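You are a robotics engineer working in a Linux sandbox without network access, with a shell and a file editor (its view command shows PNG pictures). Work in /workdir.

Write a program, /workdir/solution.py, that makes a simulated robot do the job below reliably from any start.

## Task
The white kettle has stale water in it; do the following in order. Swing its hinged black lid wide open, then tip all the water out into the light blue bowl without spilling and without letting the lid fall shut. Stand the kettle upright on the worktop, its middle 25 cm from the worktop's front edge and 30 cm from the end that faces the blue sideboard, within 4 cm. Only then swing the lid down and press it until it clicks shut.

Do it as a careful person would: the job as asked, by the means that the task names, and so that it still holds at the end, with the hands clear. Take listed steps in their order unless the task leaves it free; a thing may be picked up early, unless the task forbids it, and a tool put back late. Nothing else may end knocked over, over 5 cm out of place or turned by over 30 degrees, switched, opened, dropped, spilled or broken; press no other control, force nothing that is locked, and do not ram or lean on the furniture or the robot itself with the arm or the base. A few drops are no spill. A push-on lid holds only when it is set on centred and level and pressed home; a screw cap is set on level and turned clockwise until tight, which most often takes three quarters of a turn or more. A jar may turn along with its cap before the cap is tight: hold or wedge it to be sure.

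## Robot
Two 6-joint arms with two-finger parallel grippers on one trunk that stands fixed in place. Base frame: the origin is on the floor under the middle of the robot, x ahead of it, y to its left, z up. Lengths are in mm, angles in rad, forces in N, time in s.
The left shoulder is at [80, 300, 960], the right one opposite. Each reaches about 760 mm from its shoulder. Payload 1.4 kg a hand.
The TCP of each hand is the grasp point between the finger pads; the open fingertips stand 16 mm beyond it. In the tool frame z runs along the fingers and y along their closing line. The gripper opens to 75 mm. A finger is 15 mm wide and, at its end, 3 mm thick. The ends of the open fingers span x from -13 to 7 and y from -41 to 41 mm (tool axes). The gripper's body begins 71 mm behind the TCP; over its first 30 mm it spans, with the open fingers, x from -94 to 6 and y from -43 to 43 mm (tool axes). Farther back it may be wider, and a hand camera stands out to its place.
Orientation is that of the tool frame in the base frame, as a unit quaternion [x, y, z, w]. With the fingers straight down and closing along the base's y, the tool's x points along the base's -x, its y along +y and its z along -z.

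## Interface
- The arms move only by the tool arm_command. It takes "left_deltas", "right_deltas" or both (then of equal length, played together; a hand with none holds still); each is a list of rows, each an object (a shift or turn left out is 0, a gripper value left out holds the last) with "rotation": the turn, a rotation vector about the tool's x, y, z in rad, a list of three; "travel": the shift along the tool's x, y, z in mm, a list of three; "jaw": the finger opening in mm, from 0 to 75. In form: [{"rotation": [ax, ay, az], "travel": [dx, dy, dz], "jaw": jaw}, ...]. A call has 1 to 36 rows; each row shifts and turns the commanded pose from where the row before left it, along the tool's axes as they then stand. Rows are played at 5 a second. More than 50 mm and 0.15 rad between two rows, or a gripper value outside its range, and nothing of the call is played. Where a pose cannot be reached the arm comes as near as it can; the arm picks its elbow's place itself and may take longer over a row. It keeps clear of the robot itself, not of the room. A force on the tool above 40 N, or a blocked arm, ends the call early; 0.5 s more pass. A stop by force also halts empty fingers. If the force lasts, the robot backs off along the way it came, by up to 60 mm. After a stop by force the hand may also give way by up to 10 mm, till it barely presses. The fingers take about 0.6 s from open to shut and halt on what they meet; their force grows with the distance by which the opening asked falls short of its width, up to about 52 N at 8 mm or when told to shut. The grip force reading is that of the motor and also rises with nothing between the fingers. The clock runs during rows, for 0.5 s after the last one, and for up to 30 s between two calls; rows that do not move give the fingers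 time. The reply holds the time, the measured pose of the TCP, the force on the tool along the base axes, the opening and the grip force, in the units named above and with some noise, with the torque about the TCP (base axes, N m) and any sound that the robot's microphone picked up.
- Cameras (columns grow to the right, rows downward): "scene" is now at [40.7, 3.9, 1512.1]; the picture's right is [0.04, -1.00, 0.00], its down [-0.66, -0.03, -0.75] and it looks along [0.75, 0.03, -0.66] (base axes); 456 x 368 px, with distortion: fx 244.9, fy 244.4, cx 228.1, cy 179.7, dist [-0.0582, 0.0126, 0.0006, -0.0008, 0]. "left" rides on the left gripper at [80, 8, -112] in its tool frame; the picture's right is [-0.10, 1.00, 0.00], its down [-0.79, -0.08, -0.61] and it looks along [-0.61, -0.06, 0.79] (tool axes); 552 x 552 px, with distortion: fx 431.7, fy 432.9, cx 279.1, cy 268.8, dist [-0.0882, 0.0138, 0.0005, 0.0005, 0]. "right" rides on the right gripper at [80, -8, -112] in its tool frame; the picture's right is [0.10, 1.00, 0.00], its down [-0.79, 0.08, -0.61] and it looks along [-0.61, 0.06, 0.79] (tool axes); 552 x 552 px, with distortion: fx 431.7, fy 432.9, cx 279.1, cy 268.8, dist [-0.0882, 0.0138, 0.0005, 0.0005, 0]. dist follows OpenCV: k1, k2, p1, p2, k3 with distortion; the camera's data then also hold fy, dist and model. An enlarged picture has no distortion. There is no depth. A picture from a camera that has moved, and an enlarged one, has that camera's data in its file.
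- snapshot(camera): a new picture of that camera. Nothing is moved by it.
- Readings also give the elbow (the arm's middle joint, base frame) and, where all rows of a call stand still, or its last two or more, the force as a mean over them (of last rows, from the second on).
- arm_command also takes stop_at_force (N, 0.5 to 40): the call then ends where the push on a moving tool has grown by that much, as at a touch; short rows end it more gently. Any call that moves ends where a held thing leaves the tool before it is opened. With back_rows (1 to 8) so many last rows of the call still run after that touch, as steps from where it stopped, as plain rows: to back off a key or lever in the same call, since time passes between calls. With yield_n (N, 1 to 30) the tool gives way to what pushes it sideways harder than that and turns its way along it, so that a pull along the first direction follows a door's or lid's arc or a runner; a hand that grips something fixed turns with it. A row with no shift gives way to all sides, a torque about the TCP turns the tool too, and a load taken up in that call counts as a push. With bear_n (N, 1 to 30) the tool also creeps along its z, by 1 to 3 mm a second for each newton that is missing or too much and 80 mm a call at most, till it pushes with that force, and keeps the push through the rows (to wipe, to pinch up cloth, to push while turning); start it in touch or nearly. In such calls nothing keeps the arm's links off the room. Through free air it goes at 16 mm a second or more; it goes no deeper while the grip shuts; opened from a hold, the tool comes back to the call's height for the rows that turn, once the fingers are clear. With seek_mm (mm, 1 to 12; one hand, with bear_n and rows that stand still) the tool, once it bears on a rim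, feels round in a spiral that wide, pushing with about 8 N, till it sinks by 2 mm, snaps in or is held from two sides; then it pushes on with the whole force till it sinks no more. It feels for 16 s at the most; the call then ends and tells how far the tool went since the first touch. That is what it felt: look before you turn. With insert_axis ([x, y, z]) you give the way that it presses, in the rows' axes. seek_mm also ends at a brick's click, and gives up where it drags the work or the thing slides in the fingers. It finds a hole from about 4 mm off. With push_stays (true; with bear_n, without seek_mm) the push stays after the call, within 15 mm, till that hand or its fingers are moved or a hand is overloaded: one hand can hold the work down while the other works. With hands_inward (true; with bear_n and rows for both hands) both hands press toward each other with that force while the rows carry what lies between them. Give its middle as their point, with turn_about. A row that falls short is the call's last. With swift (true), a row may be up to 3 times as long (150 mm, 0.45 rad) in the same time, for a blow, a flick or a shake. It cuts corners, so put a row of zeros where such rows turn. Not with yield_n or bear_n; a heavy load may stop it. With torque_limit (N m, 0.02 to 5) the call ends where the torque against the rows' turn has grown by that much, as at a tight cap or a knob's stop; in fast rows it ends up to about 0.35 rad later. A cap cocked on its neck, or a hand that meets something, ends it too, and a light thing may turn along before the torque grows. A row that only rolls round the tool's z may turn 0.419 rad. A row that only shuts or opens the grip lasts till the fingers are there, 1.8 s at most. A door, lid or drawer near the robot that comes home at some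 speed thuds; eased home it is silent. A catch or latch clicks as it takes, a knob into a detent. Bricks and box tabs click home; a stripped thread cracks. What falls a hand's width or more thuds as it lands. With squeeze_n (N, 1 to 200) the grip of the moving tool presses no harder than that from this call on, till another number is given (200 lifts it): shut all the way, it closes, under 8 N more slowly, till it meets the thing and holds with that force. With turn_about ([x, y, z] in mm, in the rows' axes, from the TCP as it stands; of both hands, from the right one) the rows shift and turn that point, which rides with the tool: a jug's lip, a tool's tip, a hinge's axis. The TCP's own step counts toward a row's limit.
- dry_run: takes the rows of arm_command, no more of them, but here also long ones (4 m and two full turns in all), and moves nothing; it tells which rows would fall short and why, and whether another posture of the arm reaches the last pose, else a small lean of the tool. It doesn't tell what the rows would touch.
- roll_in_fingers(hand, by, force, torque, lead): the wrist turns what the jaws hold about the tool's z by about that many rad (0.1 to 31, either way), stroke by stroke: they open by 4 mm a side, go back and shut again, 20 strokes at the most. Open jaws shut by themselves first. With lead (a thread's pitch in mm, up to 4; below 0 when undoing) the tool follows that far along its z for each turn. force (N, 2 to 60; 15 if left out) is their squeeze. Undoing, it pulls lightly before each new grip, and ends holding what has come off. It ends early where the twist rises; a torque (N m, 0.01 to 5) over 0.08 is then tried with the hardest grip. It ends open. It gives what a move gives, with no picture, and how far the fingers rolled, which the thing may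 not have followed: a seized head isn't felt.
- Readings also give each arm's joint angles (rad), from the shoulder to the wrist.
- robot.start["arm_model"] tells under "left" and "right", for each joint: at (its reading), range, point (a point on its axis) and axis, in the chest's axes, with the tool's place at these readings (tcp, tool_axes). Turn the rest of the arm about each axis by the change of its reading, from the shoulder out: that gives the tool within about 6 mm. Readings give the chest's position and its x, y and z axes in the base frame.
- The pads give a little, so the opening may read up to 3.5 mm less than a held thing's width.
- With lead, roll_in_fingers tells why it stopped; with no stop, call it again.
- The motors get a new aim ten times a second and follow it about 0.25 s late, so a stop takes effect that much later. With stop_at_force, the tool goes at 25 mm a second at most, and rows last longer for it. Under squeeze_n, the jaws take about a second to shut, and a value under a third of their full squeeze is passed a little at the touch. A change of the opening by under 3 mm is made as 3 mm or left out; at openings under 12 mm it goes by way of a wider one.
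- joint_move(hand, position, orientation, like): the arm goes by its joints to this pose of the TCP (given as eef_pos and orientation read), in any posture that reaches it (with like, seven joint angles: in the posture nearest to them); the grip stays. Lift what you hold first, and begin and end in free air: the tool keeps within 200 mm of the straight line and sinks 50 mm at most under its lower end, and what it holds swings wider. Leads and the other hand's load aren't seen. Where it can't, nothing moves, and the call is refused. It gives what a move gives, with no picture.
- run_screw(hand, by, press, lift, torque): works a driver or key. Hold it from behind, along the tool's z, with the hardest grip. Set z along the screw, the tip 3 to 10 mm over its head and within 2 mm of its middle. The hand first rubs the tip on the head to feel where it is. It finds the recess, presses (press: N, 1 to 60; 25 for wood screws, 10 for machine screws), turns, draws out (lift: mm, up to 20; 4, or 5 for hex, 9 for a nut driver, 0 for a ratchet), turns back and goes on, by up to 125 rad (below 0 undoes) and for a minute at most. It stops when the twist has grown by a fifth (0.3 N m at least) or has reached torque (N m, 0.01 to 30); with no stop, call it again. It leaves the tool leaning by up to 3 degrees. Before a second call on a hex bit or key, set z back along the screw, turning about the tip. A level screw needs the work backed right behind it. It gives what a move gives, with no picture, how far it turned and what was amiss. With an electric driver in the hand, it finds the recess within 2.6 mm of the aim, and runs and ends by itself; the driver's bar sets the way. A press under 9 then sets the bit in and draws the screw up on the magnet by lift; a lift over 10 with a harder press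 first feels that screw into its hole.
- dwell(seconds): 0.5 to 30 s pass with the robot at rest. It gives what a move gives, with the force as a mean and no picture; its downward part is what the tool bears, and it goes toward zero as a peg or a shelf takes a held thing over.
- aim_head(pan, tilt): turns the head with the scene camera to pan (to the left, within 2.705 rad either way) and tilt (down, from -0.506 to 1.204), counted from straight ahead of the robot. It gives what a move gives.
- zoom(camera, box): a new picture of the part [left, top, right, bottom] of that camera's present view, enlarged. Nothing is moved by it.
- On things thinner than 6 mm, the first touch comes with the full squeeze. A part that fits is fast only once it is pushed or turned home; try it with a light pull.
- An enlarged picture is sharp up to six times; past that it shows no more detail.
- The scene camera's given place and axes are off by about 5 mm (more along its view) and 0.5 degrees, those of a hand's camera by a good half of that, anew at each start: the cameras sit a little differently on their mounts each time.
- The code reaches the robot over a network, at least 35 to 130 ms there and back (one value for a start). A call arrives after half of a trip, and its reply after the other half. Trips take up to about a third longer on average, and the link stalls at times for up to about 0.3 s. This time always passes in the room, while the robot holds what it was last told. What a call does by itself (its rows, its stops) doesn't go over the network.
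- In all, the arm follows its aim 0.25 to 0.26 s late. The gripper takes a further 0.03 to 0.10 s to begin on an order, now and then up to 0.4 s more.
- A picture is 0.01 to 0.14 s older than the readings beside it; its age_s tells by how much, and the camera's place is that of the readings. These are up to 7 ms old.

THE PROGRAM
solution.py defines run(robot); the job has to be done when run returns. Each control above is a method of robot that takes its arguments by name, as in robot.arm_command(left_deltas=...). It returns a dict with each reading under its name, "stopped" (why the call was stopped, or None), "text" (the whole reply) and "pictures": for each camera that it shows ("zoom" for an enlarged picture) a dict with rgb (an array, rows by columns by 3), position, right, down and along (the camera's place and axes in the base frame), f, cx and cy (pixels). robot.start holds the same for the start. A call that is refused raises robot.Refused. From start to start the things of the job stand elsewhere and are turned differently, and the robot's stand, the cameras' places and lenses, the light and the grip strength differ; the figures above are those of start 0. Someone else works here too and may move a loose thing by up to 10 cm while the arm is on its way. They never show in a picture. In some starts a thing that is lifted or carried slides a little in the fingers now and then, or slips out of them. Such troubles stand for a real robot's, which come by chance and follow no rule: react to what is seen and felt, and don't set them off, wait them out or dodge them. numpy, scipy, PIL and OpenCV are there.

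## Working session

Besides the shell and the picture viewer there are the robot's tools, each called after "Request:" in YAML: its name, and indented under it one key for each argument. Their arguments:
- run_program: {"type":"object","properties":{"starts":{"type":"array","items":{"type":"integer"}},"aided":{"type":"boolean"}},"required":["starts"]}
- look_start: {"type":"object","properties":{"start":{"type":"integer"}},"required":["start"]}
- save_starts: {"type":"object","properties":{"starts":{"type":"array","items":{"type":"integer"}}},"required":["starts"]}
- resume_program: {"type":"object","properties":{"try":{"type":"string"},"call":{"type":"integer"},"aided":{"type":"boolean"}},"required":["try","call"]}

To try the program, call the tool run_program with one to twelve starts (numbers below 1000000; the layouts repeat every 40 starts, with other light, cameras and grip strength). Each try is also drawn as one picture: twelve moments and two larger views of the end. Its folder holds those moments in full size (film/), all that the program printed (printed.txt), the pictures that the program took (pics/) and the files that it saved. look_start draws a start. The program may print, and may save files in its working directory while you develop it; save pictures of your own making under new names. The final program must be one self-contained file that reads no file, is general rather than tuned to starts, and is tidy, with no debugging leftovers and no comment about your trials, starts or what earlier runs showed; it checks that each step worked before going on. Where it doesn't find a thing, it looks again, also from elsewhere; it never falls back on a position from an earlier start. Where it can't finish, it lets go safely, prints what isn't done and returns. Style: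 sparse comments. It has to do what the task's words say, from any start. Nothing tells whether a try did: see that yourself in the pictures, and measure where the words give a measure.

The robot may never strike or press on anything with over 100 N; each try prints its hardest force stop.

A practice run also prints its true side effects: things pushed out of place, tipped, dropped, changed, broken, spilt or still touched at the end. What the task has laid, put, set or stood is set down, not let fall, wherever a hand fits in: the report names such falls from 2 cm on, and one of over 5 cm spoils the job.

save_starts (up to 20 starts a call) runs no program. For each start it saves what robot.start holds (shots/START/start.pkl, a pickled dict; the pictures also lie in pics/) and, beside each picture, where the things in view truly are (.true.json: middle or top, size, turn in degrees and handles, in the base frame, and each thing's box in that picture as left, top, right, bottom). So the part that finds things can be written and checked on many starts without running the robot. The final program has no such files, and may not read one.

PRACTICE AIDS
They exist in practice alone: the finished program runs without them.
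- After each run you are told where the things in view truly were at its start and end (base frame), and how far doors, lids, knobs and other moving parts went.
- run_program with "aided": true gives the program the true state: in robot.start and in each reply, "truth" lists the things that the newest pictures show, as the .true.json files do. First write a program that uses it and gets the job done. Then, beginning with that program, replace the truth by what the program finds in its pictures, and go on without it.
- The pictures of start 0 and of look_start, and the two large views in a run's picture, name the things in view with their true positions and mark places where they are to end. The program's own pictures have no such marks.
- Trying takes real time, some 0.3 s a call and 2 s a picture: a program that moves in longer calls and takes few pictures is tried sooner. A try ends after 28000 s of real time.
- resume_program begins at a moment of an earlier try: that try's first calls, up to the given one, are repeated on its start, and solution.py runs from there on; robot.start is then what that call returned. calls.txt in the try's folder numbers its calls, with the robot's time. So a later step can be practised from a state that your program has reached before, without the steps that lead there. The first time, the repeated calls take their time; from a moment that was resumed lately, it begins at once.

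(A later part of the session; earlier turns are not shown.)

```bash
cd /workdir; cat src/a_geo.py src/b_model.py src/c_vis.py
```

```text
"""Opens the kettle, empties it into the bowl, stands it on its place and clicks the lid shut.

Lengths are in mm, angles in rad, poses are 4 x 4 matrices in the base frame. The kettle's own
frame has its origin under its axis, z up and x toward the handle.
"""
import itertools
import time
from collections import namedtuple

import cv2
import numpy as np
from scipy.ndimage import gaussian_filter1d, map_coordinates
from scipy.spatial.transform import Rotation

X, Y, Z = np.eye(3)
DEG = np.pi / 180


class Setback(Exception):
    """A step did not work out; the scene has to be looked at afresh."""


# ---------------------------------------------------------------- geometry

def unit(v):
    return v / (np.linalg.norm(v, axis=-1, keepdims=True) + 1e-9)


def level(angle):
    return np.stack([np.cos(angle), np.sin(angle), 0 * angle], -1)


def rot(axis, angle):
    vector = np.asarray(axis) * np.asarray(angle)[..., None]
    return Rotation.from_rotvec(vector.reshape(-1, 3)).as_matrix().reshape(*vector.shape, 3)


def pose(R=np.eye(3), p=(0, 0, 0)):
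    T = np.zeros((*R.shape[:-2], 4, 4))
    T[..., :3, :3], T[..., :3, 3], T[..., 3, 3] = R, p, 1
    return T


def move(T, pts):
    shift = T[..., None, :3, 3] if np.ndim(pts) > 1 else T[..., :3, 3]
    return pts @ np.swapaxes(T[..., :3, :3], -1, -2) + shift


def shifted(T, by):
    return pose(p=by) @ T


def backed(T, distance):
    return T @ pose(p=-distance * Z)


def turn_between(A, B):
    return Rotation.from_matrix(A[:3, :3].T @ B[:3, :3]).as_rotvec()


def gap(A, B):
    return np.linalg.norm(B[:3, 3] - A[:3, 3]), np.linalg.norm(turn_between(A, B))


def blend(A, B, u):
    return pose(A[:3, :3] @ rot(turn_between(A, B), u), A[:3, 3] + (B[:3, 3] - A[:3, 3]) * u)


def eased(n):
    u = np.arange(1, n + 1) / n
    return u * u * (3 - 2 * u)


def wrap(angle):
    return (angle + np.pi) % (2 * np.pi) - np.pi


def yaw_of(T):
    return np.arctan2(T[1, 0], T[0, 0])


def tilt_of(T):
    return np.arccos(np.clip(T[2, 2], -1, 1))


def pointing(azimuth, down):
    """Tool axes with the fingers toward an azimuth, dipped by an angle, the camera below them."""
    return rot(Z, azimuth) @ rot(Y, np.pi / 2 + down)


# ---------------------------------------------------------------- the arms

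SIDE = {"left": -1.0, "right": 1.0}
UPPER, FORE, FORE_BEND, WRIST = 264.0, 252.2, 0.2402, 74.0
TCP_OFF = np.array([44.0, 0.0, 166.3])
LIMITS = np.array([[-2.583, 3.019], [-1.536, 2.059], [0.035, 3.054],
                   [-1.536, 1.536], [0.035, 3.107], [-2.059, 2.059]])
GIVE = np.array([0, 0.12, 0.21, 0.8, 0.8, 0.8]) / 1000  # joint sag in rad per mm of the kettle's lever
HAND_BALLS = np.array([[x, side * y, z, radius] for side in (1, -1) for x, y, z, radius in
                       ((-3, 27, 5, 12), (-10, 25, -25, 19), (-32, 27, -30, 13), (-20, 22, -55, 27),
                        (-60, 25, -60, 22), (-22, 33, -95, 32), (-66, 33, -95, 32))]
                      + [[-44, 0, -125, 38], [-50, 0, -166, 45], [-95, 0, -166, 42],
                         [30, 0, -112, 13], [55, 0, -112, 13], [80, 0, -112, 16]], float)


def arm_foot(hand):
    return np.array([60, -300 * SIDE[hand], 960.0])


def forward(hand, q):
    s = SIDE[hand]
    pitch = q[1] + q[2] + q[3]
    angles = np.array([np.pi / 2, q[1], q[1] + q[2] - FORE_BEND, pitch])
    links = np.array([20, UPPER, FORE, WRIST])
    wrist = arm_foot(hand) + level(s * q[0]) * (links @ np.sin(angles)) + Z * (links @ np.cos(angles))
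    R = rot(Z, s * q[0]) @ rot(Y, pitch) @ rot(X, s * (q[4] - np.pi / 2)) @ rot(Z, s * q[5])
    return pose(R, wrist + R @ TCP_OFF)


def inverse(hand, T):
    """Joint angles and the places of shoulder, elbow and the two wrist joints, for poses [..., 4, 4]."""
    s, R = SIDE[hand], T[..., :3, :3]
    wrist = T[..., :3, 3] - R @ TCP_OFF
    d = wrist - arm_foot(hand)
    azimuth = np.arctan2(d[..., 1], d[..., 0])
    out = level(azimuth)
    ahead, side = (np.einsum("...i,...ij->...j", v, R) for v in (out, np.cross(Z, out)))
    pitch = wrap(np.arctan2(ahead[..., 2], R[..., 2, 2]) - 2) + 2
    r = np.hypot(d[..., 0], d[..., 1]) - 20 - WRIST * np.sin(pitch)
    h = d[..., 2] - WRIST * np.cos(pitch)
    bend = np.arccos(np.clip((r * r + h * h - UPPER ** 2 - FORE ** 2) / (2 * UPPER * FORE), -1, 1))
    lean = np.arctan2(r, h) - np.arctan2(FORE * np.sin(bend), UPPER + FORE * np.cos(bend))
    q = np.stack([s * azimuth, lean, bend + FORE_BEND, pitch - lean - bend - FORE_BEND,
                  np.pi / 2 - s * np.arcsin(np.clip(side[..., 2], -1, 1)),
                  s * np.arctan2(side[..., 0], side[..., 1])], -1)
    shoulder = arm_foot(hand) + 20 * out
    elbow = shoulder + UPPER * (np.sin(lean)[..., None] * out + np.cos(lean)[..., None] * Z)
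    return q, np.stack([shoulder, elbow, shoulder + r[..., None] * out + h[..., None] * Z, wrist], -2)


def sag(hand, T, centre):
    """How far the joints give under the kettle's weight, borne at a point of the tool's frame."""
    q, joints = inverse(hand, T)
    out = level(SIDE[hand] * q[..., 0])
    side, pitch = np.cross(Z, out), q[..., 1:4].sum(-1, keepdims=True)
    axes = np.stack([0 * side, side, side, side, SIDE[hand] * (np.cos(pitch) * out - np.sin(pitch) * Z),
                     SIDE[hand] * T[..., :3, 2]], -2)
    levers = move(T, centre)[..., None, :] - joints[..., [0, 0, 1, 2, 3, 3], :]
    return GIVE * (np.cross(levers, -Z) * axes).sum(-1)


def arm_balls(hand, T):
    """Centres and radii of balls that cover the hand and the arm."""
    joints = inverse(hand, T)[1]
    along = [joints[..., i, :] * (1 - u) + joints[..., i + 1, :] * u
             for i, n in enumerate((5, 6, 2)) for u in np.arange(n) / n]
    centres = np.concatenate([move(T, HAND_BALLS[:, :3]), np.stack(along, -2)], -2)
    return centres, np.r_[HAND_BALLS[:, 3], np.full(len(along), 44.0)]


def comfort(hand, T, load_at=None):
    """1 or more well within the arm's reach, 0 at a joint's end or with the elbow nearly straight."""
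    q = inverse(hand, T)[0]
    slack = (q[..., 2] - FORE_BEND - 0.4) / 0.35
    if load_at is not None:
        q = q - sag(hand, T, load_at)
    return np.minimum(slack, (np.minimum(q - LIMITS[:, 0], LIMITS[:, 1] - q).min(-1) - 0.02) / 0.2)


def straight(A, B, point=np.zeros(3)):
    """A curve of poses on which a point of the moving frame goes straight."""
    return lambda u: blend(A @ pose(p=point), B @ pose(p=point), u) @ pose(p=-point)


def by_joints(hand, A, B):
    a, b = inverse(hand, A)[0], inverse(hand, B)[0]
    return lambda u: forward(hand, a + (b - a) * u)


def samples(curve, n=13):
    return np.array([curve(u) for u in np.linspace(0, 1, n)])


def length_of(curve):
    """In steps of 16 mm or 3 degrees."""
    marks = samples(curve)
    return sum(max(distance / 16, turn / (3 * DEG)) for distance, turn in map(gap, marks, marks[1:]))


# ---------------------------------------------------------------- the things

TOP = 910.0
SLAB = 30.0
BOWL = np.array([[45, 0], [66, 17], [80, 40], [88, 65], [90, 82.0]])
BODY = np.array([[78, 0], [78, 30], [61.5, 196.0]])
HINGE = np.array([58.0, 0, 199])
KNOB = np.array([-16.0, 0, 222])
LIP = np.array([-81.0, 0, 196])
SWITCH = np.array([52.0, -97, 22])
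BAR = np.array([126.0, 0, 92])
WEIGHT_AT = np.array([8.0, 0, 75])
MIDDLES = np.array([[0, 0, 0], [28.0, 0, 0]])  # of the body, and of body and handle
OPEN = 82 * DEG
THICK = 22.5  # of the handle, and of the knob


def rounded(points, step, blur):
    points = np.asarray(points, float)
    s = np.r_[0, np.cumsum(np.linalg.norm(np.diff(points, axis=0), axis=1))]
    t = np.linspace(0, s[-1], int(s[-1] / step) + 2)
    return gaussian_filter1d(np.column_stack([np.interp(t, s, c) for c in points.T]), blur / step, axis=0, mode="nearest")


def revolved(profile, n=73):
    return profile[:, None, :1] * level(np.linspace(0, 2 * np.pi, n)) + profile[:, None, 1:] * Z


def with_normals(grid):
    return grid, unit(np.cross(np.gradient(grid, axis=1), np.gradient(grid, axis=0)))


def black_parts():
    a = np.linspace(0, 2 * np.pi, 25)[:, None]
    across = np.cross(Y, unit(np.gradient(HANDLE, axis=0)))
    handle = HANDLE[:, None] + 11.3 * (np.cos(a) * across[:, None] + np.sin(a) * Y)
    dome = [[58.5 * u, 208.5 - 7 * u * u] for u in np.linspace(1, 0.01, 8)]
    lid = revolved(rounded([[53, 195], [58.5, 195]] + dome, 1.5, 1.2))
    lid[..., :2] /= np.maximum(-np.cos(np.linspace(0, 2 * np.pi, 73)) * 58.5 / 44.7, 1)[:, None]  # flat at the spout
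    knob = revolved(rounded([[5.2, 207], [5.2, 215.7], [11.9, 218.6], [11.9, 225.2], [0.1, 229.3]], 0.7, 1.5), 25)
    ring = revolved(rounded([[73, 0], [78.2, 0], [78.2, 15.3]], 1.5, 1))
    return {"handle": with_normals(handle), "lid": with_normals(lid),
            "knob": with_normals(knob + KNOB * X), "ring": with_normals(ring)}


HANDLE = rounded([[52, 0, 176.6], [118.9, 0, 184.3], [129.4, 0, 47.7], [66, 0, 34.5]], 0.25, 21.3)
HANDLE = HANDLE[np.linspace(0, len(HANDLE) - 1, 49).astype(int)]
PARTS = black_parts()
BOWL_SHELL = with_normals(revolved(rounded(BOWL, 2, 5)))
KETTLE_BALLS = np.vstack(
    [np.c_[revolved(np.array([[64, 14], [60, 60], [56, 105], [51, 150], [48, 184]]), 13)[:, 1:].reshape(-1, 3), np.full(60, 15)],
     np.c_[HANDLE[12:40:4], np.full(7, 13)], [[*SWITCH, 20], [*LIP + 6 * X, 8], [50, 0, 262, 55]]])


def standing(x, y, yaw):
    return pose(rot(Z, yaw), (x, y, TOP))


def swing(angle):
    R = rot(Y, angle)
    return pose(R, HINGE - R @ HINGE)


def depth_in(pts, lid):
    """Rough signed distances of points in the kettle's frame from its body, its handle and its lid."""
    x, y, z = np.moveaxis(pts, -1, 0)
    body = np.maximum(np.hypot(x, y) - np.interp(z, BODY[:, 1], BODY[:, 0]), np.maximum(-z, z - 196))
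    path = HANDLE[[0, 10, 14, 18, 31, 35, 39, 48], ::2]
    d, ab = pts[..., None, ::2] - path[:-1], np.diff(path, axis=0)
    t = np.clip((d * ab).sum(-1) / (ab * ab).sum(-1), 0, 1)
    handle = np.hypot(np.linalg.norm(d - t[..., None] * ab, axis=-1).min(-1), y) - 11.3
    x, y, z = np.moveaxis(move(swing(-lid), pts), -1, 0)
    r, k = np.hypot(x, y), np.hypot(x - KNOB[0], y)
    u = np.maximum(r / 58.5, -x / 44.7)
    plate = np.max([50 * (u - 1), 195 - z, z - 208.5 + 7 * np.minimum(u, 1) ** 2], axis=0)
    knob = np.minimum(np.maximum(k - 11, abs(z - 222) - 4), np.maximum(k - 5, abs(z - 212) - 8))
    return body, handle, np.minimum(plate, knob)


def contour(part, eye):
    """Points and outward normals where a surface turns away from the eye."""
    P, N = part
    facing = (N * (P - eye)).sum(-1)
    pts, normals = [], []
    for a, b in ((np.s_[:-1], np.s_[1:]), (np.s_[:, :-1], np.s_[:, 1:])):
        hit = facing[a] * facing[b] < 0
        w = (facing[a][hit] / (facing[a][hit] - facing[b][hit]))[:, None]
        pts.append(P[a][hit] * (1 - w) + P[b][hit] * w)
        normals.append(N[a][hit] * (1 - w) + N[b][hit] * w)
    pts, normals = np.vstack(pts), np.vstack(normals)
    keep = np.unique(np.round(pts / 3), axis=0, return_index=True)[1]
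    return pts[keep], unit(normals[keep])


def outline(K, lid, eye):
    """The visible outline of the kettle's black parts in its frame: points, normals, tangents, names."""
    eye = move(np.linalg.inv(K), eye)
    pts, normals, names = [], [], []
    for name, part in PARTS.items():
        S = swing(lid if name in ("lid", "knob") else 0)
        p, n = contour(part, move(np.linalg.inv(S), eye))
        pts.append(move(S, p))
        normals.append(n @ S[:3, :3].T)
        names += [name] * len(p)
    out = level(np.arange(72) * 5 * DEG)
    seam = out * 78 + 15.3 * Z
    seam = seam[(out * unit(eye - seam)).sum(1) > 0.3]
    pts, normals = np.vstack(pts + [seam]), np.vstack(normals + [np.tile(Z, (len(seam), 1))])
    names = np.array(names + ["seam"] * len(seam))
    ray, steps = unit(eye - pts), np.arange(-200, 200, 4.0)
    body, handle, plate = depth_in((pts + 2 * normals)[:, None] + ray[:, None] * steps[:, None], lid)
    hit = np.minimum(body, np.minimum(handle, plate)) < -0.3
    nearest = len(steps) - 1 - np.argmax(hit[:, ::-1], axis=1)
    on_white = (body[np.arange(len(pts)), nearest] < -0.3) | (names == "seam")
    seen = (~hit.any(1) | on_white & (steps[nearest] < 6)) & (depth_in(pts, lid)[0] > -1.5)
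    tangents = unit(np.cross(normals, np.where((names == "seam")[:, None], pts * [1, 1, 0], ray)))
    return pts[seen], normals[seen], tangents[seen], names[seen]


# ---------------------------------------------------------------- seeing

Fit = namedtuple("Fit", "share lid_share kettle")


def project(pic, pts):
    d = pts - np.asarray(pic["position"])
    depth = np.maximum(d @ pic["along"], 1.0)
    x, y = d @ pic["right"] / depth, d @ pic["down"] / depth
    if pic.get("dist") is not None:
        k1, k2, p1, p2, k3 = pic["dist"]
        r2 = x * x + y * y
        g = 1 + r2 * (k1 + r2 * (k2 + r2 * k3))
        x, y = x * g + 2 * p1 * x * y + p2 * (r2 + 2 * x * x), y * g + p1 * (r2 + 2 * y * y) + 2 * p2 * x * y
    return np.stack([pic["f"] * x + pic["cx"], pic.get("fy", pic["f"]) * y + pic["cy"]], -1)


def sample(image, uv):
    return map_coordinates(image, [uv[..., 1], uv[..., 0]], order=1, cval=np.nan)


def masked(pic, image):
    return np.where(pic["hidden"], np.nan, image) if "hidden" in pic else image


def blurred(pic):
    return cv2.GaussianBlur(pic["rgb"].astype(np.float32), (0, 0), 0.8)


def lightness(pic):
    return masked(pic, np.log(blurred(pic).max(2) + 25))


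def hide(pic, centres, radii):
    """Marks what these balls cover in the picture as not to be used."""
    mask = pic.get("hidden", np.zeros(pic["rgb"].shape[:2], bool)).astype(np.uint8)
    depths = (centres - pic["position"]) @ pic["along"]
    for (u, v), radius, depth in zip(project(pic, centres), radii, depths):
        if depth > 100 and max(abs(u), abs(v)) < 5000:
            cv2.circle(mask, (int(u), int(v)), int(pic["f"] * radius / depth), 1, -1)
    pic["hidden"] = mask > 0


def hide_fingers(pic, tool, opening):
    mask = np.zeros(pic["rgb"].shape[:2], np.uint8)
    finger = np.array([[x, opening / 2 + y, z] for z, back, out in ((16, -9, 3), (-10, -26, 11), (-62, -80, 28))
                       for x in (back, 7) for y in (0, out)])
    body = np.array(list(itertools.product((-94, 7), (-70, 70), (-68, -110))))
    for corners in (finger, finger * [1, -1, 1], body):
        uv = np.clip(project(pic, move(tool, corners)), -2000, 2000)
        cv2.fillConvexPoly(mask, cv2.convexHull(uv.astype(np.int32)), 1)
    pic["hidden"] = cv2.dilate(mask, np.ones((17, 17), np.uint8)) > 0


def mean_seen(values, axis=-1):
    """Mean in which unseen samples count for a little less than nothing was found there."""
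    seen = np.isfinite(values)
    return np.nansum(values, axis) / (0.7 * seen.sum(axis) + 0.3 * seen.shape[axis])


def flat_grid(xs, ys):
    return np.stack(np.meshgrid(xs, ys, [TOP], indexing="ij"), -1).reshape(-1, 3)


def find_worktop(pic):
    """The frame of the worktop's front corner by the sideboard (x to the back, y off its end), and its score."""
    light = lightness(pic)

    def drop(pts, outward, scale):
        step = sample(light, project(pic, pts - 4 * outward)) - sample(light, project(pic, pts + 4 * outward))
        return np.tanh(step / scale)

    along = np.arange(-350, 330, 6.0)[:, None]
    xs, slants = np.arange(330, 640, 1.0), np.arange(-8, 8.1, 0.5) * DEG
    fronts = []
    for back in level(slants):
        edge = xs[:, None, None] * X + along * np.cross(Z, back) + TOP * Z
        fronts.append(mean_seen(drop(edge, -back, 0.15) + drop(edge - SLAB * Z, -back, 0.15)) / 2)
    i, j = np.unravel_index(np.argmax(fronts), np.shape(fronts))
    front = pose(rot(Z, slants[i]), (xs[j], 0, TOP))
    middle = move(front, flat_grid(range(10, 200, 10), range(-150, 250, 10)) - TOP * Z)
    ys, outward = np.arange(200, 700, 1.0), front[:3, 1]
    edge = move(front, ys[:, None, None] * Y + np.arange(10, 330, 5.0)[:, None] * X)
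    shade = sample(light, project(pic, edge - 8 * outward)) - np.nanmedian(sample(light, project(pic, middle)))
    ends = mean_seen(drop(edge, outward, 0.4) * (abs(shade) < 0.45))
    return front @ pose(p=ys[np.argmax(ends)] * Y), min(fronts[i][j], ends.max())


def blueness(pic):
    """Near 1 on the bowl's light blue, near 0 on everything else."""
    rgb = blurred(pic) + 4
    grey = rgb[rgb.min(2) > np.percentile(rgb.min(2), 55)]
    r, g, b = np.moveaxis(np.log(rgb / np.median(grey, axis=0)), -1, 0)
    blue = np.clip((b - r) / 0.3, 0, 1)
    return masked(pic, blue * np.clip(((g - r) / np.maximum(b - r, 0.1) - 0.4) / 0.15, 0, 1) * np.clip((g + 1.0) / 0.3, 0, 1))


def bowl_outline(place, eye):
    out = level(np.arange(72) * 5 * DEG)
    rim = BOWL[-1, 0] * out + BOWL[-1, 1] * Z
    far = (out * unit(eye - place - rim)).sum(1) < 0.1
    pts, normals = contour(BOWL_SHELL, eye - place)
    return np.vstack([rim[far], pts]), np.vstack([out[far], normals])


def find_bowl(pic, places):
    """The best of the places for the bowl, refined, and how well it fits (0 to 1)."""
    blue, eye = blueness(pic), np.asarray(pic["position"])
    disc = revolved(np.array([[20, 82], [50, 82], [75, 82.0]]), 17).reshape(-1, 3)
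    place = places[np.argmax(mean_seen(sample(blue, project(pic, places[:, None] + disc))))]
    for reach, step, band in ((36, 4, 8), (6, 1, 3)):
        pts, normals = bowl_outline(place, eye)
        offsets = np.arange(-reach, reach + 1, step)
        near = flat_grid(place[0] + offsets, place[1] + offsets)
        inner, outer = (sample(blue, project(pic, near[:, None] + pts + s * band * normals)) for s in (-1, 1))
        scores = mean_seen(inner - outer)
        place = near[np.argmax(scores)]
    return place, scores.max()


def kettle_spots(pic, places, count=3):
    """The places that look most like a white body between a dark top and a dark foot."""
    light = lightness(pic)
    light = np.clip((light - np.nanpercentile(light, 75) + 0.55) / 0.35, -1, 1)
    toward = np.arctan2(*(np.asarray(pic["position"]) - places).T[1::-1])[:, None]

    def shade(radius, height, spread):
        pts = places[:, None] + radius * level(toward + np.linspace(-spread, spread, 11)) + height * Z
        return mean_seen(sample(light, project(pic, pts)))

    white = shade(66, 160, 1) + shade(71, 100, 1) + shade(77, 45, 1) + shade(98, 0, 1)
    scores = white / 2 - shade(42, 200, 2.8) - shade(20, 200, 2.8) - shade(78, 7, 1)
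    spots = []
    for _ in range(count):
        spots.append(places[np.argmax(scores)])
        scores[np.linalg.norm(places - spots[-1], axis=1) < 60] = -9
    return spots


def contrast(image, pic, pts, normals, offsets, band):
    inner, outer = (sample(image, project(pic, offsets[:, None] + pts + s * band * normals)) for s in (-1, 1))
    return mean_seen(np.clip(outer - inner, -0.5, 0.5))


def guess_kettle(pic, spot):
    """Coarse poses and lid angles for a kettle near the spot, the likeliest first."""
    image, guesses = lightness(pic), []
    offsets = flat_grid(range(-20, 21, 4), range(-20, 21, 4)) - TOP * Z
    for yaw, lid in itertools.product(np.arange(24) * 15 * DEG, (0, OPEN)):
        K = standing(*spot[:2], yaw)
        pts, normals, _, _ = outline(K, lid, pic["position"])
        scores = contrast(image, pic, move(K, pts), normals @ K[:3, :3].T, offsets, 5) * len(pts) ** 0.3
        guesses.append((scores.max(), shifted(K, offsets[np.argmax(scores)]), lid))
    return [guess[1:] for guess in sorted(guesses, key=lambda guess: -guess[0])]


def find_edges(image, uv, n, reach):
    """The offset along n of the best dark-to-light edge at each point, and its strength."""
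    s = np.arange(-reach - 2, reach + 2.1, 0.5)
    v = sample(image, uv[:, None] + n[:, None] * s[:, None])
    s, rows = s[3:-3], np.arange(len(uv))
    rise = np.nan_to_num(v[:, 6:] - v[:, :-6])
    best = np.argmax(np.minimum(rise, 0.5 + 0.3 * rise) * (1 - 0.4 * (s / reach) ** 2), axis=1)
    slope = np.nan_to_num(np.exp(v[:, 5:-1]) - np.exp(v[:, 1:-5]))
    near = abs(np.arange(len(s)) - best[:, None]) <= 3
    peak = np.clip(np.argmax(np.where(near, slope, -1), axis=1), 1, len(s) - 2)
    a, b, c = (slope[rows, peak + i] for i in (-1, 0, 1))
    return s[peak] + 0.5 * np.clip(0.5 * (a - c) / np.minimum(a - 2 * b + c, -1e-6), -1, 1), rise[rows, best]


def match_outline(image, uv, n, search):
    """Offsets that shift, turn and scale an outline in the picture onto dark-to-light edges."""
    rarity = ((n @ n.T > 0.95).sum(1) + 3.0) ** -0.6
    g = np.arange(-search, search + 1, 3.0)
    shifts, spokes = np.stack(np.meshgrid(g, g), -1).reshape(-1, 1, 2), uv - uv.mean(0)
    best = (-np.inf, 0 * uv)
    for turn, scale in itertools.product(np.linspace(-1, 1, 5) * search / 600, np.linspace(-1, 1, 5) * search / 600):
        offsets = shifts + turn * spokes[:, ::-1] * [1, -1] + scale * spokes
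        rise = sample(image, uv + offsets + 3 * n) - sample(image, uv + offsets - 3 * n)
        scores = np.clip(np.nan_to_num(rise), -0.6, 0.6) @ rarity
        best = max(best, (scores.max(), offsets[np.argmax(scores)]), key=lambda match: match[0])
    return best[1]


def fit_kettle(pic, K0, lid, spread, about, search=0):
    """Refines a pose on the picture's edges; tells what share of the outline, and of the lid's, was found.

    spread tells how far off the guess may be, in shift and in turn about the given point.
    search is how many pixels the whole outline may be off in the picture.
    """
    image, x = lightness(pic), np.zeros(6)

    def placed(y):
        R = rot(y[3:] * spread[3:], 1)
        return pose(R, about - R @ about + y[:3] * spread[:3]) @ K0

    for reach in (12, 8, 5, 3, 3):
        K = placed(x)
        pts, normals, tangents, names = outline(K, lid, pic["position"])
        uv = project(pic, move(K, pts))
        n = unit((project(pic, move(K, pts + tangents)) - uv)[:, ::-1] * [1, -1])
        n *= np.sign(((project(pic, move(K, pts + normals)) - uv) * n).sum(1, keepdims=True))
        offsets = match_outline(image, uv, n, search) if search and reach == 12 else 0 * uv
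        d, strength = find_edges(image, uv + offsets, n, reach)
        target, weight = uv + offsets + n * d[:, None], np.clip((strength - 0.12) / 0.3, 0, 1)

        def misses(y):
            return ((project(pic, move(placed(y), pts)) - target) * n).sum(1)

        for i in range(6):
            r = misses(x)
            J = np.column_stack([(misses(x + e * 1e-3) - r) / 1e-3 for e in np.eye(6)])
            w = weight / (1 + (r / (reach / 4 + (abs(offsets).max() + reach) / 4 ** i)) ** 2) ** 2 / 9
            x = x - np.linalg.solve(J.T @ (J * w[:, None]) + np.eye(6), J.T @ (w * r) + x)
    found, seen = (abs(misses(x)) < 2) & (weight > 0.3), np.isfinite(sample(image, uv))
    hinged = np.isin(names, ("lid", "knob"))
    return Fit(found.sum() / (seen.sum() + 10), found[hinged].sum() / (seen[hinged].sum() + 10), placed(x))


def best_fit(fits):
    return max(fits, key=lambda fit: fit.share)
```

```bash
cd /workdir; cat src/d_plan.py src/e_arm.py
```

```text
# ---------------------------------------------------------------- planning

BACK = 350.0  # farther from the front edge than this, other things stand on the worktop
STAND_OFFS = (145, 85)
HIGH = 135.0  # the kettle's foot passes over the bowl at this height
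LOW = 30.0
# The stages of pouring. At steep tilts the handle leans toward the robot, so that the hinge is
# aslant and the lid cannot fall shut. The brim is the rim's lowest point, where the water leaves.
TILTS = np.array([20, 34, 48, 60, 70, 79, 87, 95, 102, 108]) * DEG
LEANS = np.array([0, 0, 4, 22, 29, 31, 31, 30, 27, 22]) * DEG
BRIM_HEIGHTS = np.array([230, 164, 105, 79, 60, 46, 37, 32, 30, 29])  # over the bowl's rim
BRIM_LEEWAY = np.array([60, 50, 40, 24, 16, 16, 16, 16, 16, 16])


def knob_grasp(azimuth, down):
    R = pointing(azimuth, down)
    return pose(R, KNOB - 2 * Z + 5 * R[:, 2])


def handle_grasp(azimuth):
    """From the side, with the fingers' width on the straight part of the bar."""
    R = rot(Y, -4 * DEG) @ pointing(azimuth, 15 * DEG)
    return pose(R, BAR + 23 * R[:, 2])


def weight_in(grasp):
    return move(np.linalg.inv(grasp), WEIGHT_AT)


LID_GRASPS = [(hand, knob_grasp((90 + askew) * DEG, down * DEG), abs(askew) / 200 + 0.2 * (hand == "right"))
              for hand in SIDE for askew in (0, -12, 12, 24) for down in (2, 8)]
TWIST_GRASPS = [(hand, knob_grasp(azimuth * DEG, down * DEG))
                for hand in SIDE for azimuth in range(-130, 131, 10) for down in (8, 2)]
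POUR_GRASP = handle_grasp(112 * DEG)
CARRY_GRASPS = [(hand, handle_grasp(side * (90 + askew) * DEG), askew / 100 + 0.2 * (side < 0))
                for hand in SIDE for side in (1, -1) for askew in (4, 13, 22)]


def stands_about(point, span, step, yaws=np.arange(-150, -39, 10) * DEG):
    offsets = np.arange(-span, span + 1, step)
    return np.array([standing(point[0] + dx, point[1] + dy, yaw) for dx in offsets for dy in offsets for yaw in yaws])


def pouring(bowl, stance):
    """The kettle's pose for a stance: heading, lean, the brim's offset toward the robot, and tilt."""
    heading, lean, aside, tilt = np.moveaxis(stance, -1, 0)
    near = np.cross(Z, level(heading))
    R = rot(near, tilt) @ rot(Z, heading - lean - np.pi)
    height = BOWL[-1, 1] + np.interp(tilt, TILTS, BRIM_HEIGHTS)
    brim = bowl + height[..., None] * Z - 18 * level(heading) + aside[..., None] * near
    return pose(R, brim - np.einsum("...ij,...j->...i", R, BODY[-1, 1] * Z - BODY[-1, 0] * level(lean)))


class Scene:
    """What was last seen, and what can be done there. Marks are 1 for easy and 0 for not possible."""

    def __init__(self, corner, bowl, kettle, lid):
        self.corner, self.bowl, self.kettle, self.lid = corner, bowl, kettle, lid
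        self.goal = move(corner, 250 * X - 300 * Y)

    def room(self, centres, radii, lifted=True):
        """A mark for how well these balls keep off the bowl, the worktop and the things at its back."""
        x, y, z = np.moveaxis(move(np.linalg.inv(self.corner), centres), -1, 0)
        out = np.linalg.norm((centres - self.bowl)[..., :2], axis=-1) - np.interp(z, BOWL[:, 1], BOWL[:, 0])
        over = z - BOWL[-1, 1]
        free = np.where(out > 0, np.hypot(out, np.maximum(over, 0)), over)
        if lifted:
            free = np.minimum(free, np.max([z, -x, y], axis=0))
        behind = np.maximum(BACK - x, z - 300) - radii
        return np.minimum((free - radii - 3) / 25, np.maximum(0.6 + behind / 60, 0.2 + behind / 500)).min(-1)

    def arm_mark(self, hand, T, load_at=None):
        return np.minimum(comfort(hand, T, load_at), self.room(*arm_balls(hand, T)))

    def stand_mark(self, K):
        x, y, _ = np.moveaxis((np.linalg.inv(self.corner) @ K)[..., :3, 3], -1, 0)
        return np.minimum(self.room(move(K, KETTLE_BALLS[:, :3]), KETTLE_BALLS[:, 3], False), (np.minimum(x, -y) - 40) / 50)

    def grasp_mark(self, hand, T, load_at=None):
        return np.min([self.arm_mark(hand, T, load_at)] + [self.arm_mark(hand, backed(T, d)) for d in STAND_OFFS], axis=0)

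    def lid_marks(self, K):
        return np.array([np.min([self.grasp_mark(hand, K @ swing(a) @ grasp) for a in (0, OPEN)]
                                + [comfort(hand, K @ swing(OPEN / 2) @ grasp)], axis=0).clip(max=1) - fuss
                         for hand, grasp, fuss in LID_GRASPS])

    def lift_mark(self, hand, K, grasp):
        return np.minimum(self.grasp_mark(hand, K @ grasp, weight_in(grasp)),
                          comfort(hand, shifted(K, LOW * Z) @ grasp, weight_in(grasp)))

    def ready_mark(self, K):
        """How well the lid can be opened and the kettle be taken up for pouring."""
        mark = self.lift_mark("right", K, POUR_GRASP)
        return mark if self.lid else np.minimum(mark, self.lid_marks(K).max(0))

    def over(self, hand, K, grasp):
        """A pose high enough to pass the bowl, as nearly above a stand as reach and room allow."""
        shifts = np.array([d * level(a * DEG) for d in range(0, 160, 15) for a in (150, 180, 210, 240)])
        ways = np.array([[shifted(K, shift * u + (LOW + (HIGH - LOW) * u) * Z) for u in (0.25, 0.5, 0.75, 1)] for shift in shifts])
        marks = np.minimum(self.arm_mark(hand, ways @ grasp, weight_in(grasp)),
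                           self.room(move(ways, KETTLE_BALLS[:, :3]), KETTLE_BALLS[:, 3], False))
        scores = marks.clip(max=0.7).mean(1) + marks.clip(max=0.7).min(1) - np.linalg.norm(shifts, axis=1) / 600
        return ways[np.argmax(scores), -1]

    def ready_stands(self):
        stands = stands_about(self.kettle[:3, 3], 150, 30)
        way = np.linalg.norm(stands[:, :3, 3] - self.kettle[:3, 3], axis=1)
        return stands, np.minimum(self.ready_mark(stands), self.stand_mark(stands)).clip(max=1) - way / 300

    def handier_stands(self):
        """Ready stands and, as a second choice, stands nearer to both hands."""
        stands, marks = self.ready_stands()
        near = stands_about(self.corner[0, 3] * X + 130 * X + 80 * Y, 40, 20, yaw_of(self.kettle) + np.linspace(-0.6, 0.6, 5))
        return np.r_[stands, near], np.r_[marks, self.stand_mark(near)], np.r_[0 * marks, np.ones(len(near))]

    def goal_stands(self):
        """Poses at the goal, or a little off it, marked by how well the lid can be shut there."""
        stands = stands_about(self.goal, 18, 6) @ pose(p=-MIDDLES.mean(0))
        stands = stands[self.off_goal(stands) < 24]
        return stands, np.minimum(self.lid_marks(stands).max(0), self.stand_mark(stands)), self.off_goal(stands) / 25

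    def off_goal(self, K):
        return np.linalg.norm((move(K, MIDDLES) - self.goal)[..., :2], axis=-1).max(-1)

    def plan_carry(self, stands, marks, costs=0):
        """The hand, the grasp and the one of the stands that go best together, with their mark."""
        plans = []
        for hand, grasp, fuss in CARRY_GRASPS:
            start = self.lift_mark(hand, self.kettle, grasp)
            if start > 0:
                both = np.minimum(np.minimum(marks, self.lift_mark(hand, stands, grasp)), min(start, 1))
                turn = abs(wrap(np.arctan2(stands[:, 1, 0], stands[:, 0, 0]) - yaw_of(self.kettle)))
                scores = both - costs - fuss - turn / 20 - 9 * (both < 0)
                plans.append((scores.max(), hand, grasp, stands[np.argmax(scores)]))
        if not plans or max(plan[0] for plan in plans) < -5:
            raise Setback("no hand can carry the kettle from where it stands")
        return max(plans, key=lambda plan: plan[0])[1:]

    def plan_set_down(self, hand, grasp):
        """Where this hand stands the kettle: at the goal, or where the left hand can take it on."""
        stands, marks, costs = self.goal_stands()
        direct = np.minimum(marks, self.lift_mark(hand, stands, grasp)).clip(max=1)
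        if direct.max() > 0.25:
            return stands[np.argmax(direct - costs - 9 * (direct < 0.25))]
        stands = stands_about(self.goal - 60 * X, 120, 20)
        onward = np.max([self.lift_mark("left", stands, g).clip(max=1) - fuss for _, g, fuss in CARRY_GRASPS[:3]], axis=0)
        marks = np.min([onward, self.lift_mark(hand, stands, grasp), self.stand_mark(stands)], axis=0)
        return stands[np.argmax(marks - np.linalg.norm(stands[:, :3, 3] - self.goal, axis=1) / 400)]

    def strokes(self, route, overlap):
        """Splits a route into strokes, each with the grasp on the knob that lasts longest; None if there is a gap."""
        marks = np.array([self.grasp_mark(hand, route @ grasp) for hand, grasp in TWIST_GRASPS])
        fuss = np.array([[0.1 * (hand == "right")] for hand, _ in TWIST_GRASPS])
        u, start, strokes = np.linspace(0, 1, len(route)), 0, []
        while len(strokes) < 5:
            lasting = np.minimum.accumulate(marks[:, start:], axis=1).clip(max=1)
            scores = np.where(lasting > 0.1, u[start:] + 0.4 * (u[start:] == 1) + 0.3 * lasting - fuss, -9)
            i, steps = np.unravel_index(np.argmax(scores), scores.shape)
            strokes.append((*TWIST_GRASPS[i], route[start:start + steps + 1]))
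            if start + steps == len(route) - 1:
                return strokes
            if steps < 2 * overlap:
                break
            start += steps - overlap
        return None

    def plan_twist(self):
        """The hand, its grasp on the knob and the kettle's poses for one stroke toward a ready stand, or None."""
        stands, marks = self.ready_stands()
        K, target = self.kettle, stands[np.argmax(marks)]
        way, short = (target - K)[:3, 3], wrap(yaw_of(target) - yaw_of(K))
        u, plans = np.linspace(0, 1, 61), []
        for turn in (short, short - np.copysign(2 * np.pi, short)):
            # The kettle slides without tipping only while it also turns, so a long way asks for a wiggle.
            yaws = turn * u + max(np.linalg.norm(way) / 40 - abs(turn), 0) / 4 * np.sin(2 * np.pi * u)
            gone = np.r_[0, np.cumsum(abs(np.diff(yaws)) + 1e-6)]
            route = np.array([standing(*(K[:3, 3] + way * g / gone[-1])[:2], yaw_of(K) + a) for g, a in zip(gone, yaws)])
            strokes, room = self.strokes(route, int(6 * DEG / gone[-1] * len(u)) + 1), self.stand_mark(route).min()
            if strokes and room > 0:
                plans.append((2 * min(room, 0.6) - len(strokes) / 2 - abs(turn) / 4, strokes[0]))
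        return max(plans, key=lambda plan: plan[0])[1] if plans else None

    def plan_stance(self, bowl, grasp, stance, stages):
        """The first stance of the easiest way from this stance through these stages, with its mark."""
        heading, lean, aside = np.array(list(itertools.product(np.arange(35, 151, 5) * DEG,
                                                               np.arange(-5, 11, 5) * DEG, (-1, 0, 1, 2)))).T
        stances = np.array([np.c_[heading, LEANS[i] + lean, 4 + BRIM_LEEWAY[i] * aside, TILTS[i] + 0 * lean] for i in stages])
        K = pouring(bowl, stances)
        marks = self.arm_mark("right", K @ grasp, weight_in(grasp))
        room = self.room(move(K, KETTLE_BALLS[:, :3]), KETTLE_BALLS[:, 3])
        costs = abs(lean) / (25 * DEG) + aside ** 2 / 8 + 3 * (0.9 - marks).clip(0) ** 2 + 2 * (0.7 - room).clip(0) ** 2
        to_go = 0
        for before, after, cost in list(zip([stance[None], *stances], stances, costs))[::-1]:
            table = (((before[:, None] - after)[..., :3] / [30 * DEG, 40 * DEG, 80]) ** 2).sum(-1) + cost + to_go
            to_go = table.min(1)
        return stances[0, np.argmin(table)], marks[0, np.argmin(table)]

    def plan_travel(self, hand, A, B):
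        """Stages for an empty hand from one pose to another, clear of the kettle and all else."""
        def mark(start, end):
            T = samples(by_joints(hand, start, end))[1:]
            centres, radii = arm_balls(hand, T)
            off = np.min(depth_in(move(np.linalg.inv(self.kettle), centres), self.lid), axis=0) - radii
            return min(off.min() / 45, self.room(centres, radii).min(), 1)

        far = max(A, B, key=lambda T: T[0, 3])
        vias = [shifted(backed(far, d), h * Z) for d in (30, 90) for h in (0, 70, 140)]
        routes = [(mark(A, B) + 0.1, [B])]
        routes += [(min(mark(A, via), mark(via, B)), [via, B]) for via in vias if comfort(hand, via) > 0.2]
        return max(routes, key=lambda route: route[0])[1]


# ---------------------------------------------------------------- moving

JAW = 47.0


class Link:
    """Calls the robot and keeps its latest readings."""

    def __init__(self, robot):
        self.robot, self.reading = robot, dict(robot.start)

    def __call__(self, control, **arguments):
        try:
            reply = getattr(self.robot, control)(**arguments)
        except self.robot.Refused as refusal:
            raise Setback(f"{control} was refused: {refusal}")
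        self.reading.update(reply)
        return reply


class Arm:
    """The joints are soft, so the command is bent against the load and against the miss that is left."""

    def __init__(self, link, hand):
        self.link, self.hand = link, hand
        self.aim = self.command = self.pose
        self.load, self.load_at, self.trim = 0.0, np.zeros(3), np.zeros(6)
        self.grasp = None  # the tool in the kettle's frame, while the handle is held
        self.way_in = 0.0  # how far the hand has to go straight back to be clear
        self.clicked = False
        self.park = pose(pointing(-SIDE[hand] * 50 * DEG, 20 * DEG),
                         arm_foot(hand) + 330 * level(-SIDE[hand] * 50 * DEG) + 170 * Z)

    def read(self, name):
        return self.link.reading[f"{self.hand}_{name}"]

    @property
    def pose(self):
        return pose(Rotation.from_quat(self.read("orientation")).as_matrix(), self.read("eef_pos"))

    @property
    def kettle(self):
        return self.pose @ np.linalg.inv(self.grasp)

    @property
    def aimed_kettle(self):
        return self.aim @ np.linalg.inv(self.grasp)

    def hold(self, K):
        self.grasp = np.linalg.inv(K) @ self.pose
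        self.load_at = weight_in(self.grasp)

    def holds(self):
        return abs(self.read("gripper_width") - THICK) < 4.5

    def bent(self):
        q = inverse(self.hand, self.aim)[0] - self.load * sag(self.hand, self.aim, self.load_at) + self.trim
        return forward(self.hand, np.clip(q, LIMITS[:, 0] + 0.015, LIMITS[:, 1] - 0.015))

    def check(self, reply):
        self.clicked |= "click" in reply["text"]
        if reply["stopped"] or "out of reach" in reply["text"]:
            self.aim = self.command = self.pose
            self.trim = np.zeros(6)
            raise Setback(reply["stopped"] or "a pose was out of reach")

    def step(self):
        """A short move by the joints to the present aim."""
        command = self.bent()
        reply = self.link("joint_move", hand=self.hand, position=command[:3, 3].tolist(), like=self.read("joint angles"),
                          orientation=Rotation.from_matrix(command[:3, :3]).as_quat().tolist())
        self.command = command
        self.check(reply)

    def send(self, commands, jaw=None, **options):
        rows = []
        for target in commands:
            start, (distance, turn) = self.command, gap(self.command, target)
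            count = int(max(distance / 48, turn / 0.145)) + 1
            for i in range(count):
                last, self.command = self.command, blend(start, target, (i + 1) / count)
                rows.append({"travel": (last[:3, :3].T @ (self.command - last)[:3, 3]).tolist(),
                             "rotation": turn_between(last, self.command).tolist()})
        if jaw is not None:
            rows[0]["jaw"] = jaw
        for i in range(0, len(rows), 36):
            self.check(self.link("arm_command", **{f"{self.hand}_deltas": rows[i:i + 36]}, **options))

    def glide(self, curve, pace=1.0, jaw=None, load=0.0, trim=None):
        """Follows a curve of poses from rest to rest, while load and trim go over to new values."""
        rows = int(length_of(curve) / pace + 8 * abs(load - self.load))
        changes = (self.load, load), (self.trim, self.trim if trim is None else trim)
        calls = rows // 34 + 1
        for call in range(calls):
            commands = []
            for u in (call + eased(max(rows // calls, 4))) / calls:
                self.aim, self.load, self.trim = curve(u), *(a + (b - a) * u for a, b in changes)
                commands.append(self.bent())
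            self.send(commands, jaw)

    def go(self, T, **options):
        self.glide(straight(self.aim, T), **options)

    def bear(self, curve, pace=1.0, load=None):
        """Follows a curve with the kettle, in short joint moves, since rows would take its sag for a block.

        Given a load, it takes the weight up or hands it over; else it takes off the miss as it goes.
        """
        first, trim = self.load, self.trim
        count = int(length_of(curve) / pace + (0 if load is None else 8 * abs(load - first))) + 1
        for u in np.arange(1, count + 1) / count:
            if load is None:
                self.load, self.trim = self.corrected(0.25)
            else:
                self.load, self.trim = first + (load - first) * u, trim * (1 - u * (load < first))
            self.aim = curve(u)
            self.step()
            if not self.holds():
                raise Setback("the kettle has slipped from the fingers")

    def carry(self, curve, pace):
        self.bear(lambda u: curve(u) @ self.grasp, pace)

    def corrected(self, gain):
        """Load and trim that would take this share off the present miss."""
        miss = inverse(self.hand, self.aim)[0] - inverse(self.hand, self.pose)[0]
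        give = sag(self.hand, self.aim, self.load_at)
        more = -miss @ give / (give @ give) if self.load > 0.3 else 0.0
        return np.clip(self.load + gain * more, 0, 1.6), np.clip(self.trim + gain * (miss + more * give), -0.1, 0.1)

    def jaws(self, opening, **options):
        self.send([self.command], opening, **options)

    def let_go(self):
        """Takes the strain off the joints, so that the hand does not spring, and opens the fingers."""
        self.grasp = None
        self.go(self.pose, trim=np.zeros(6))
        self.jaws(JAW)
```

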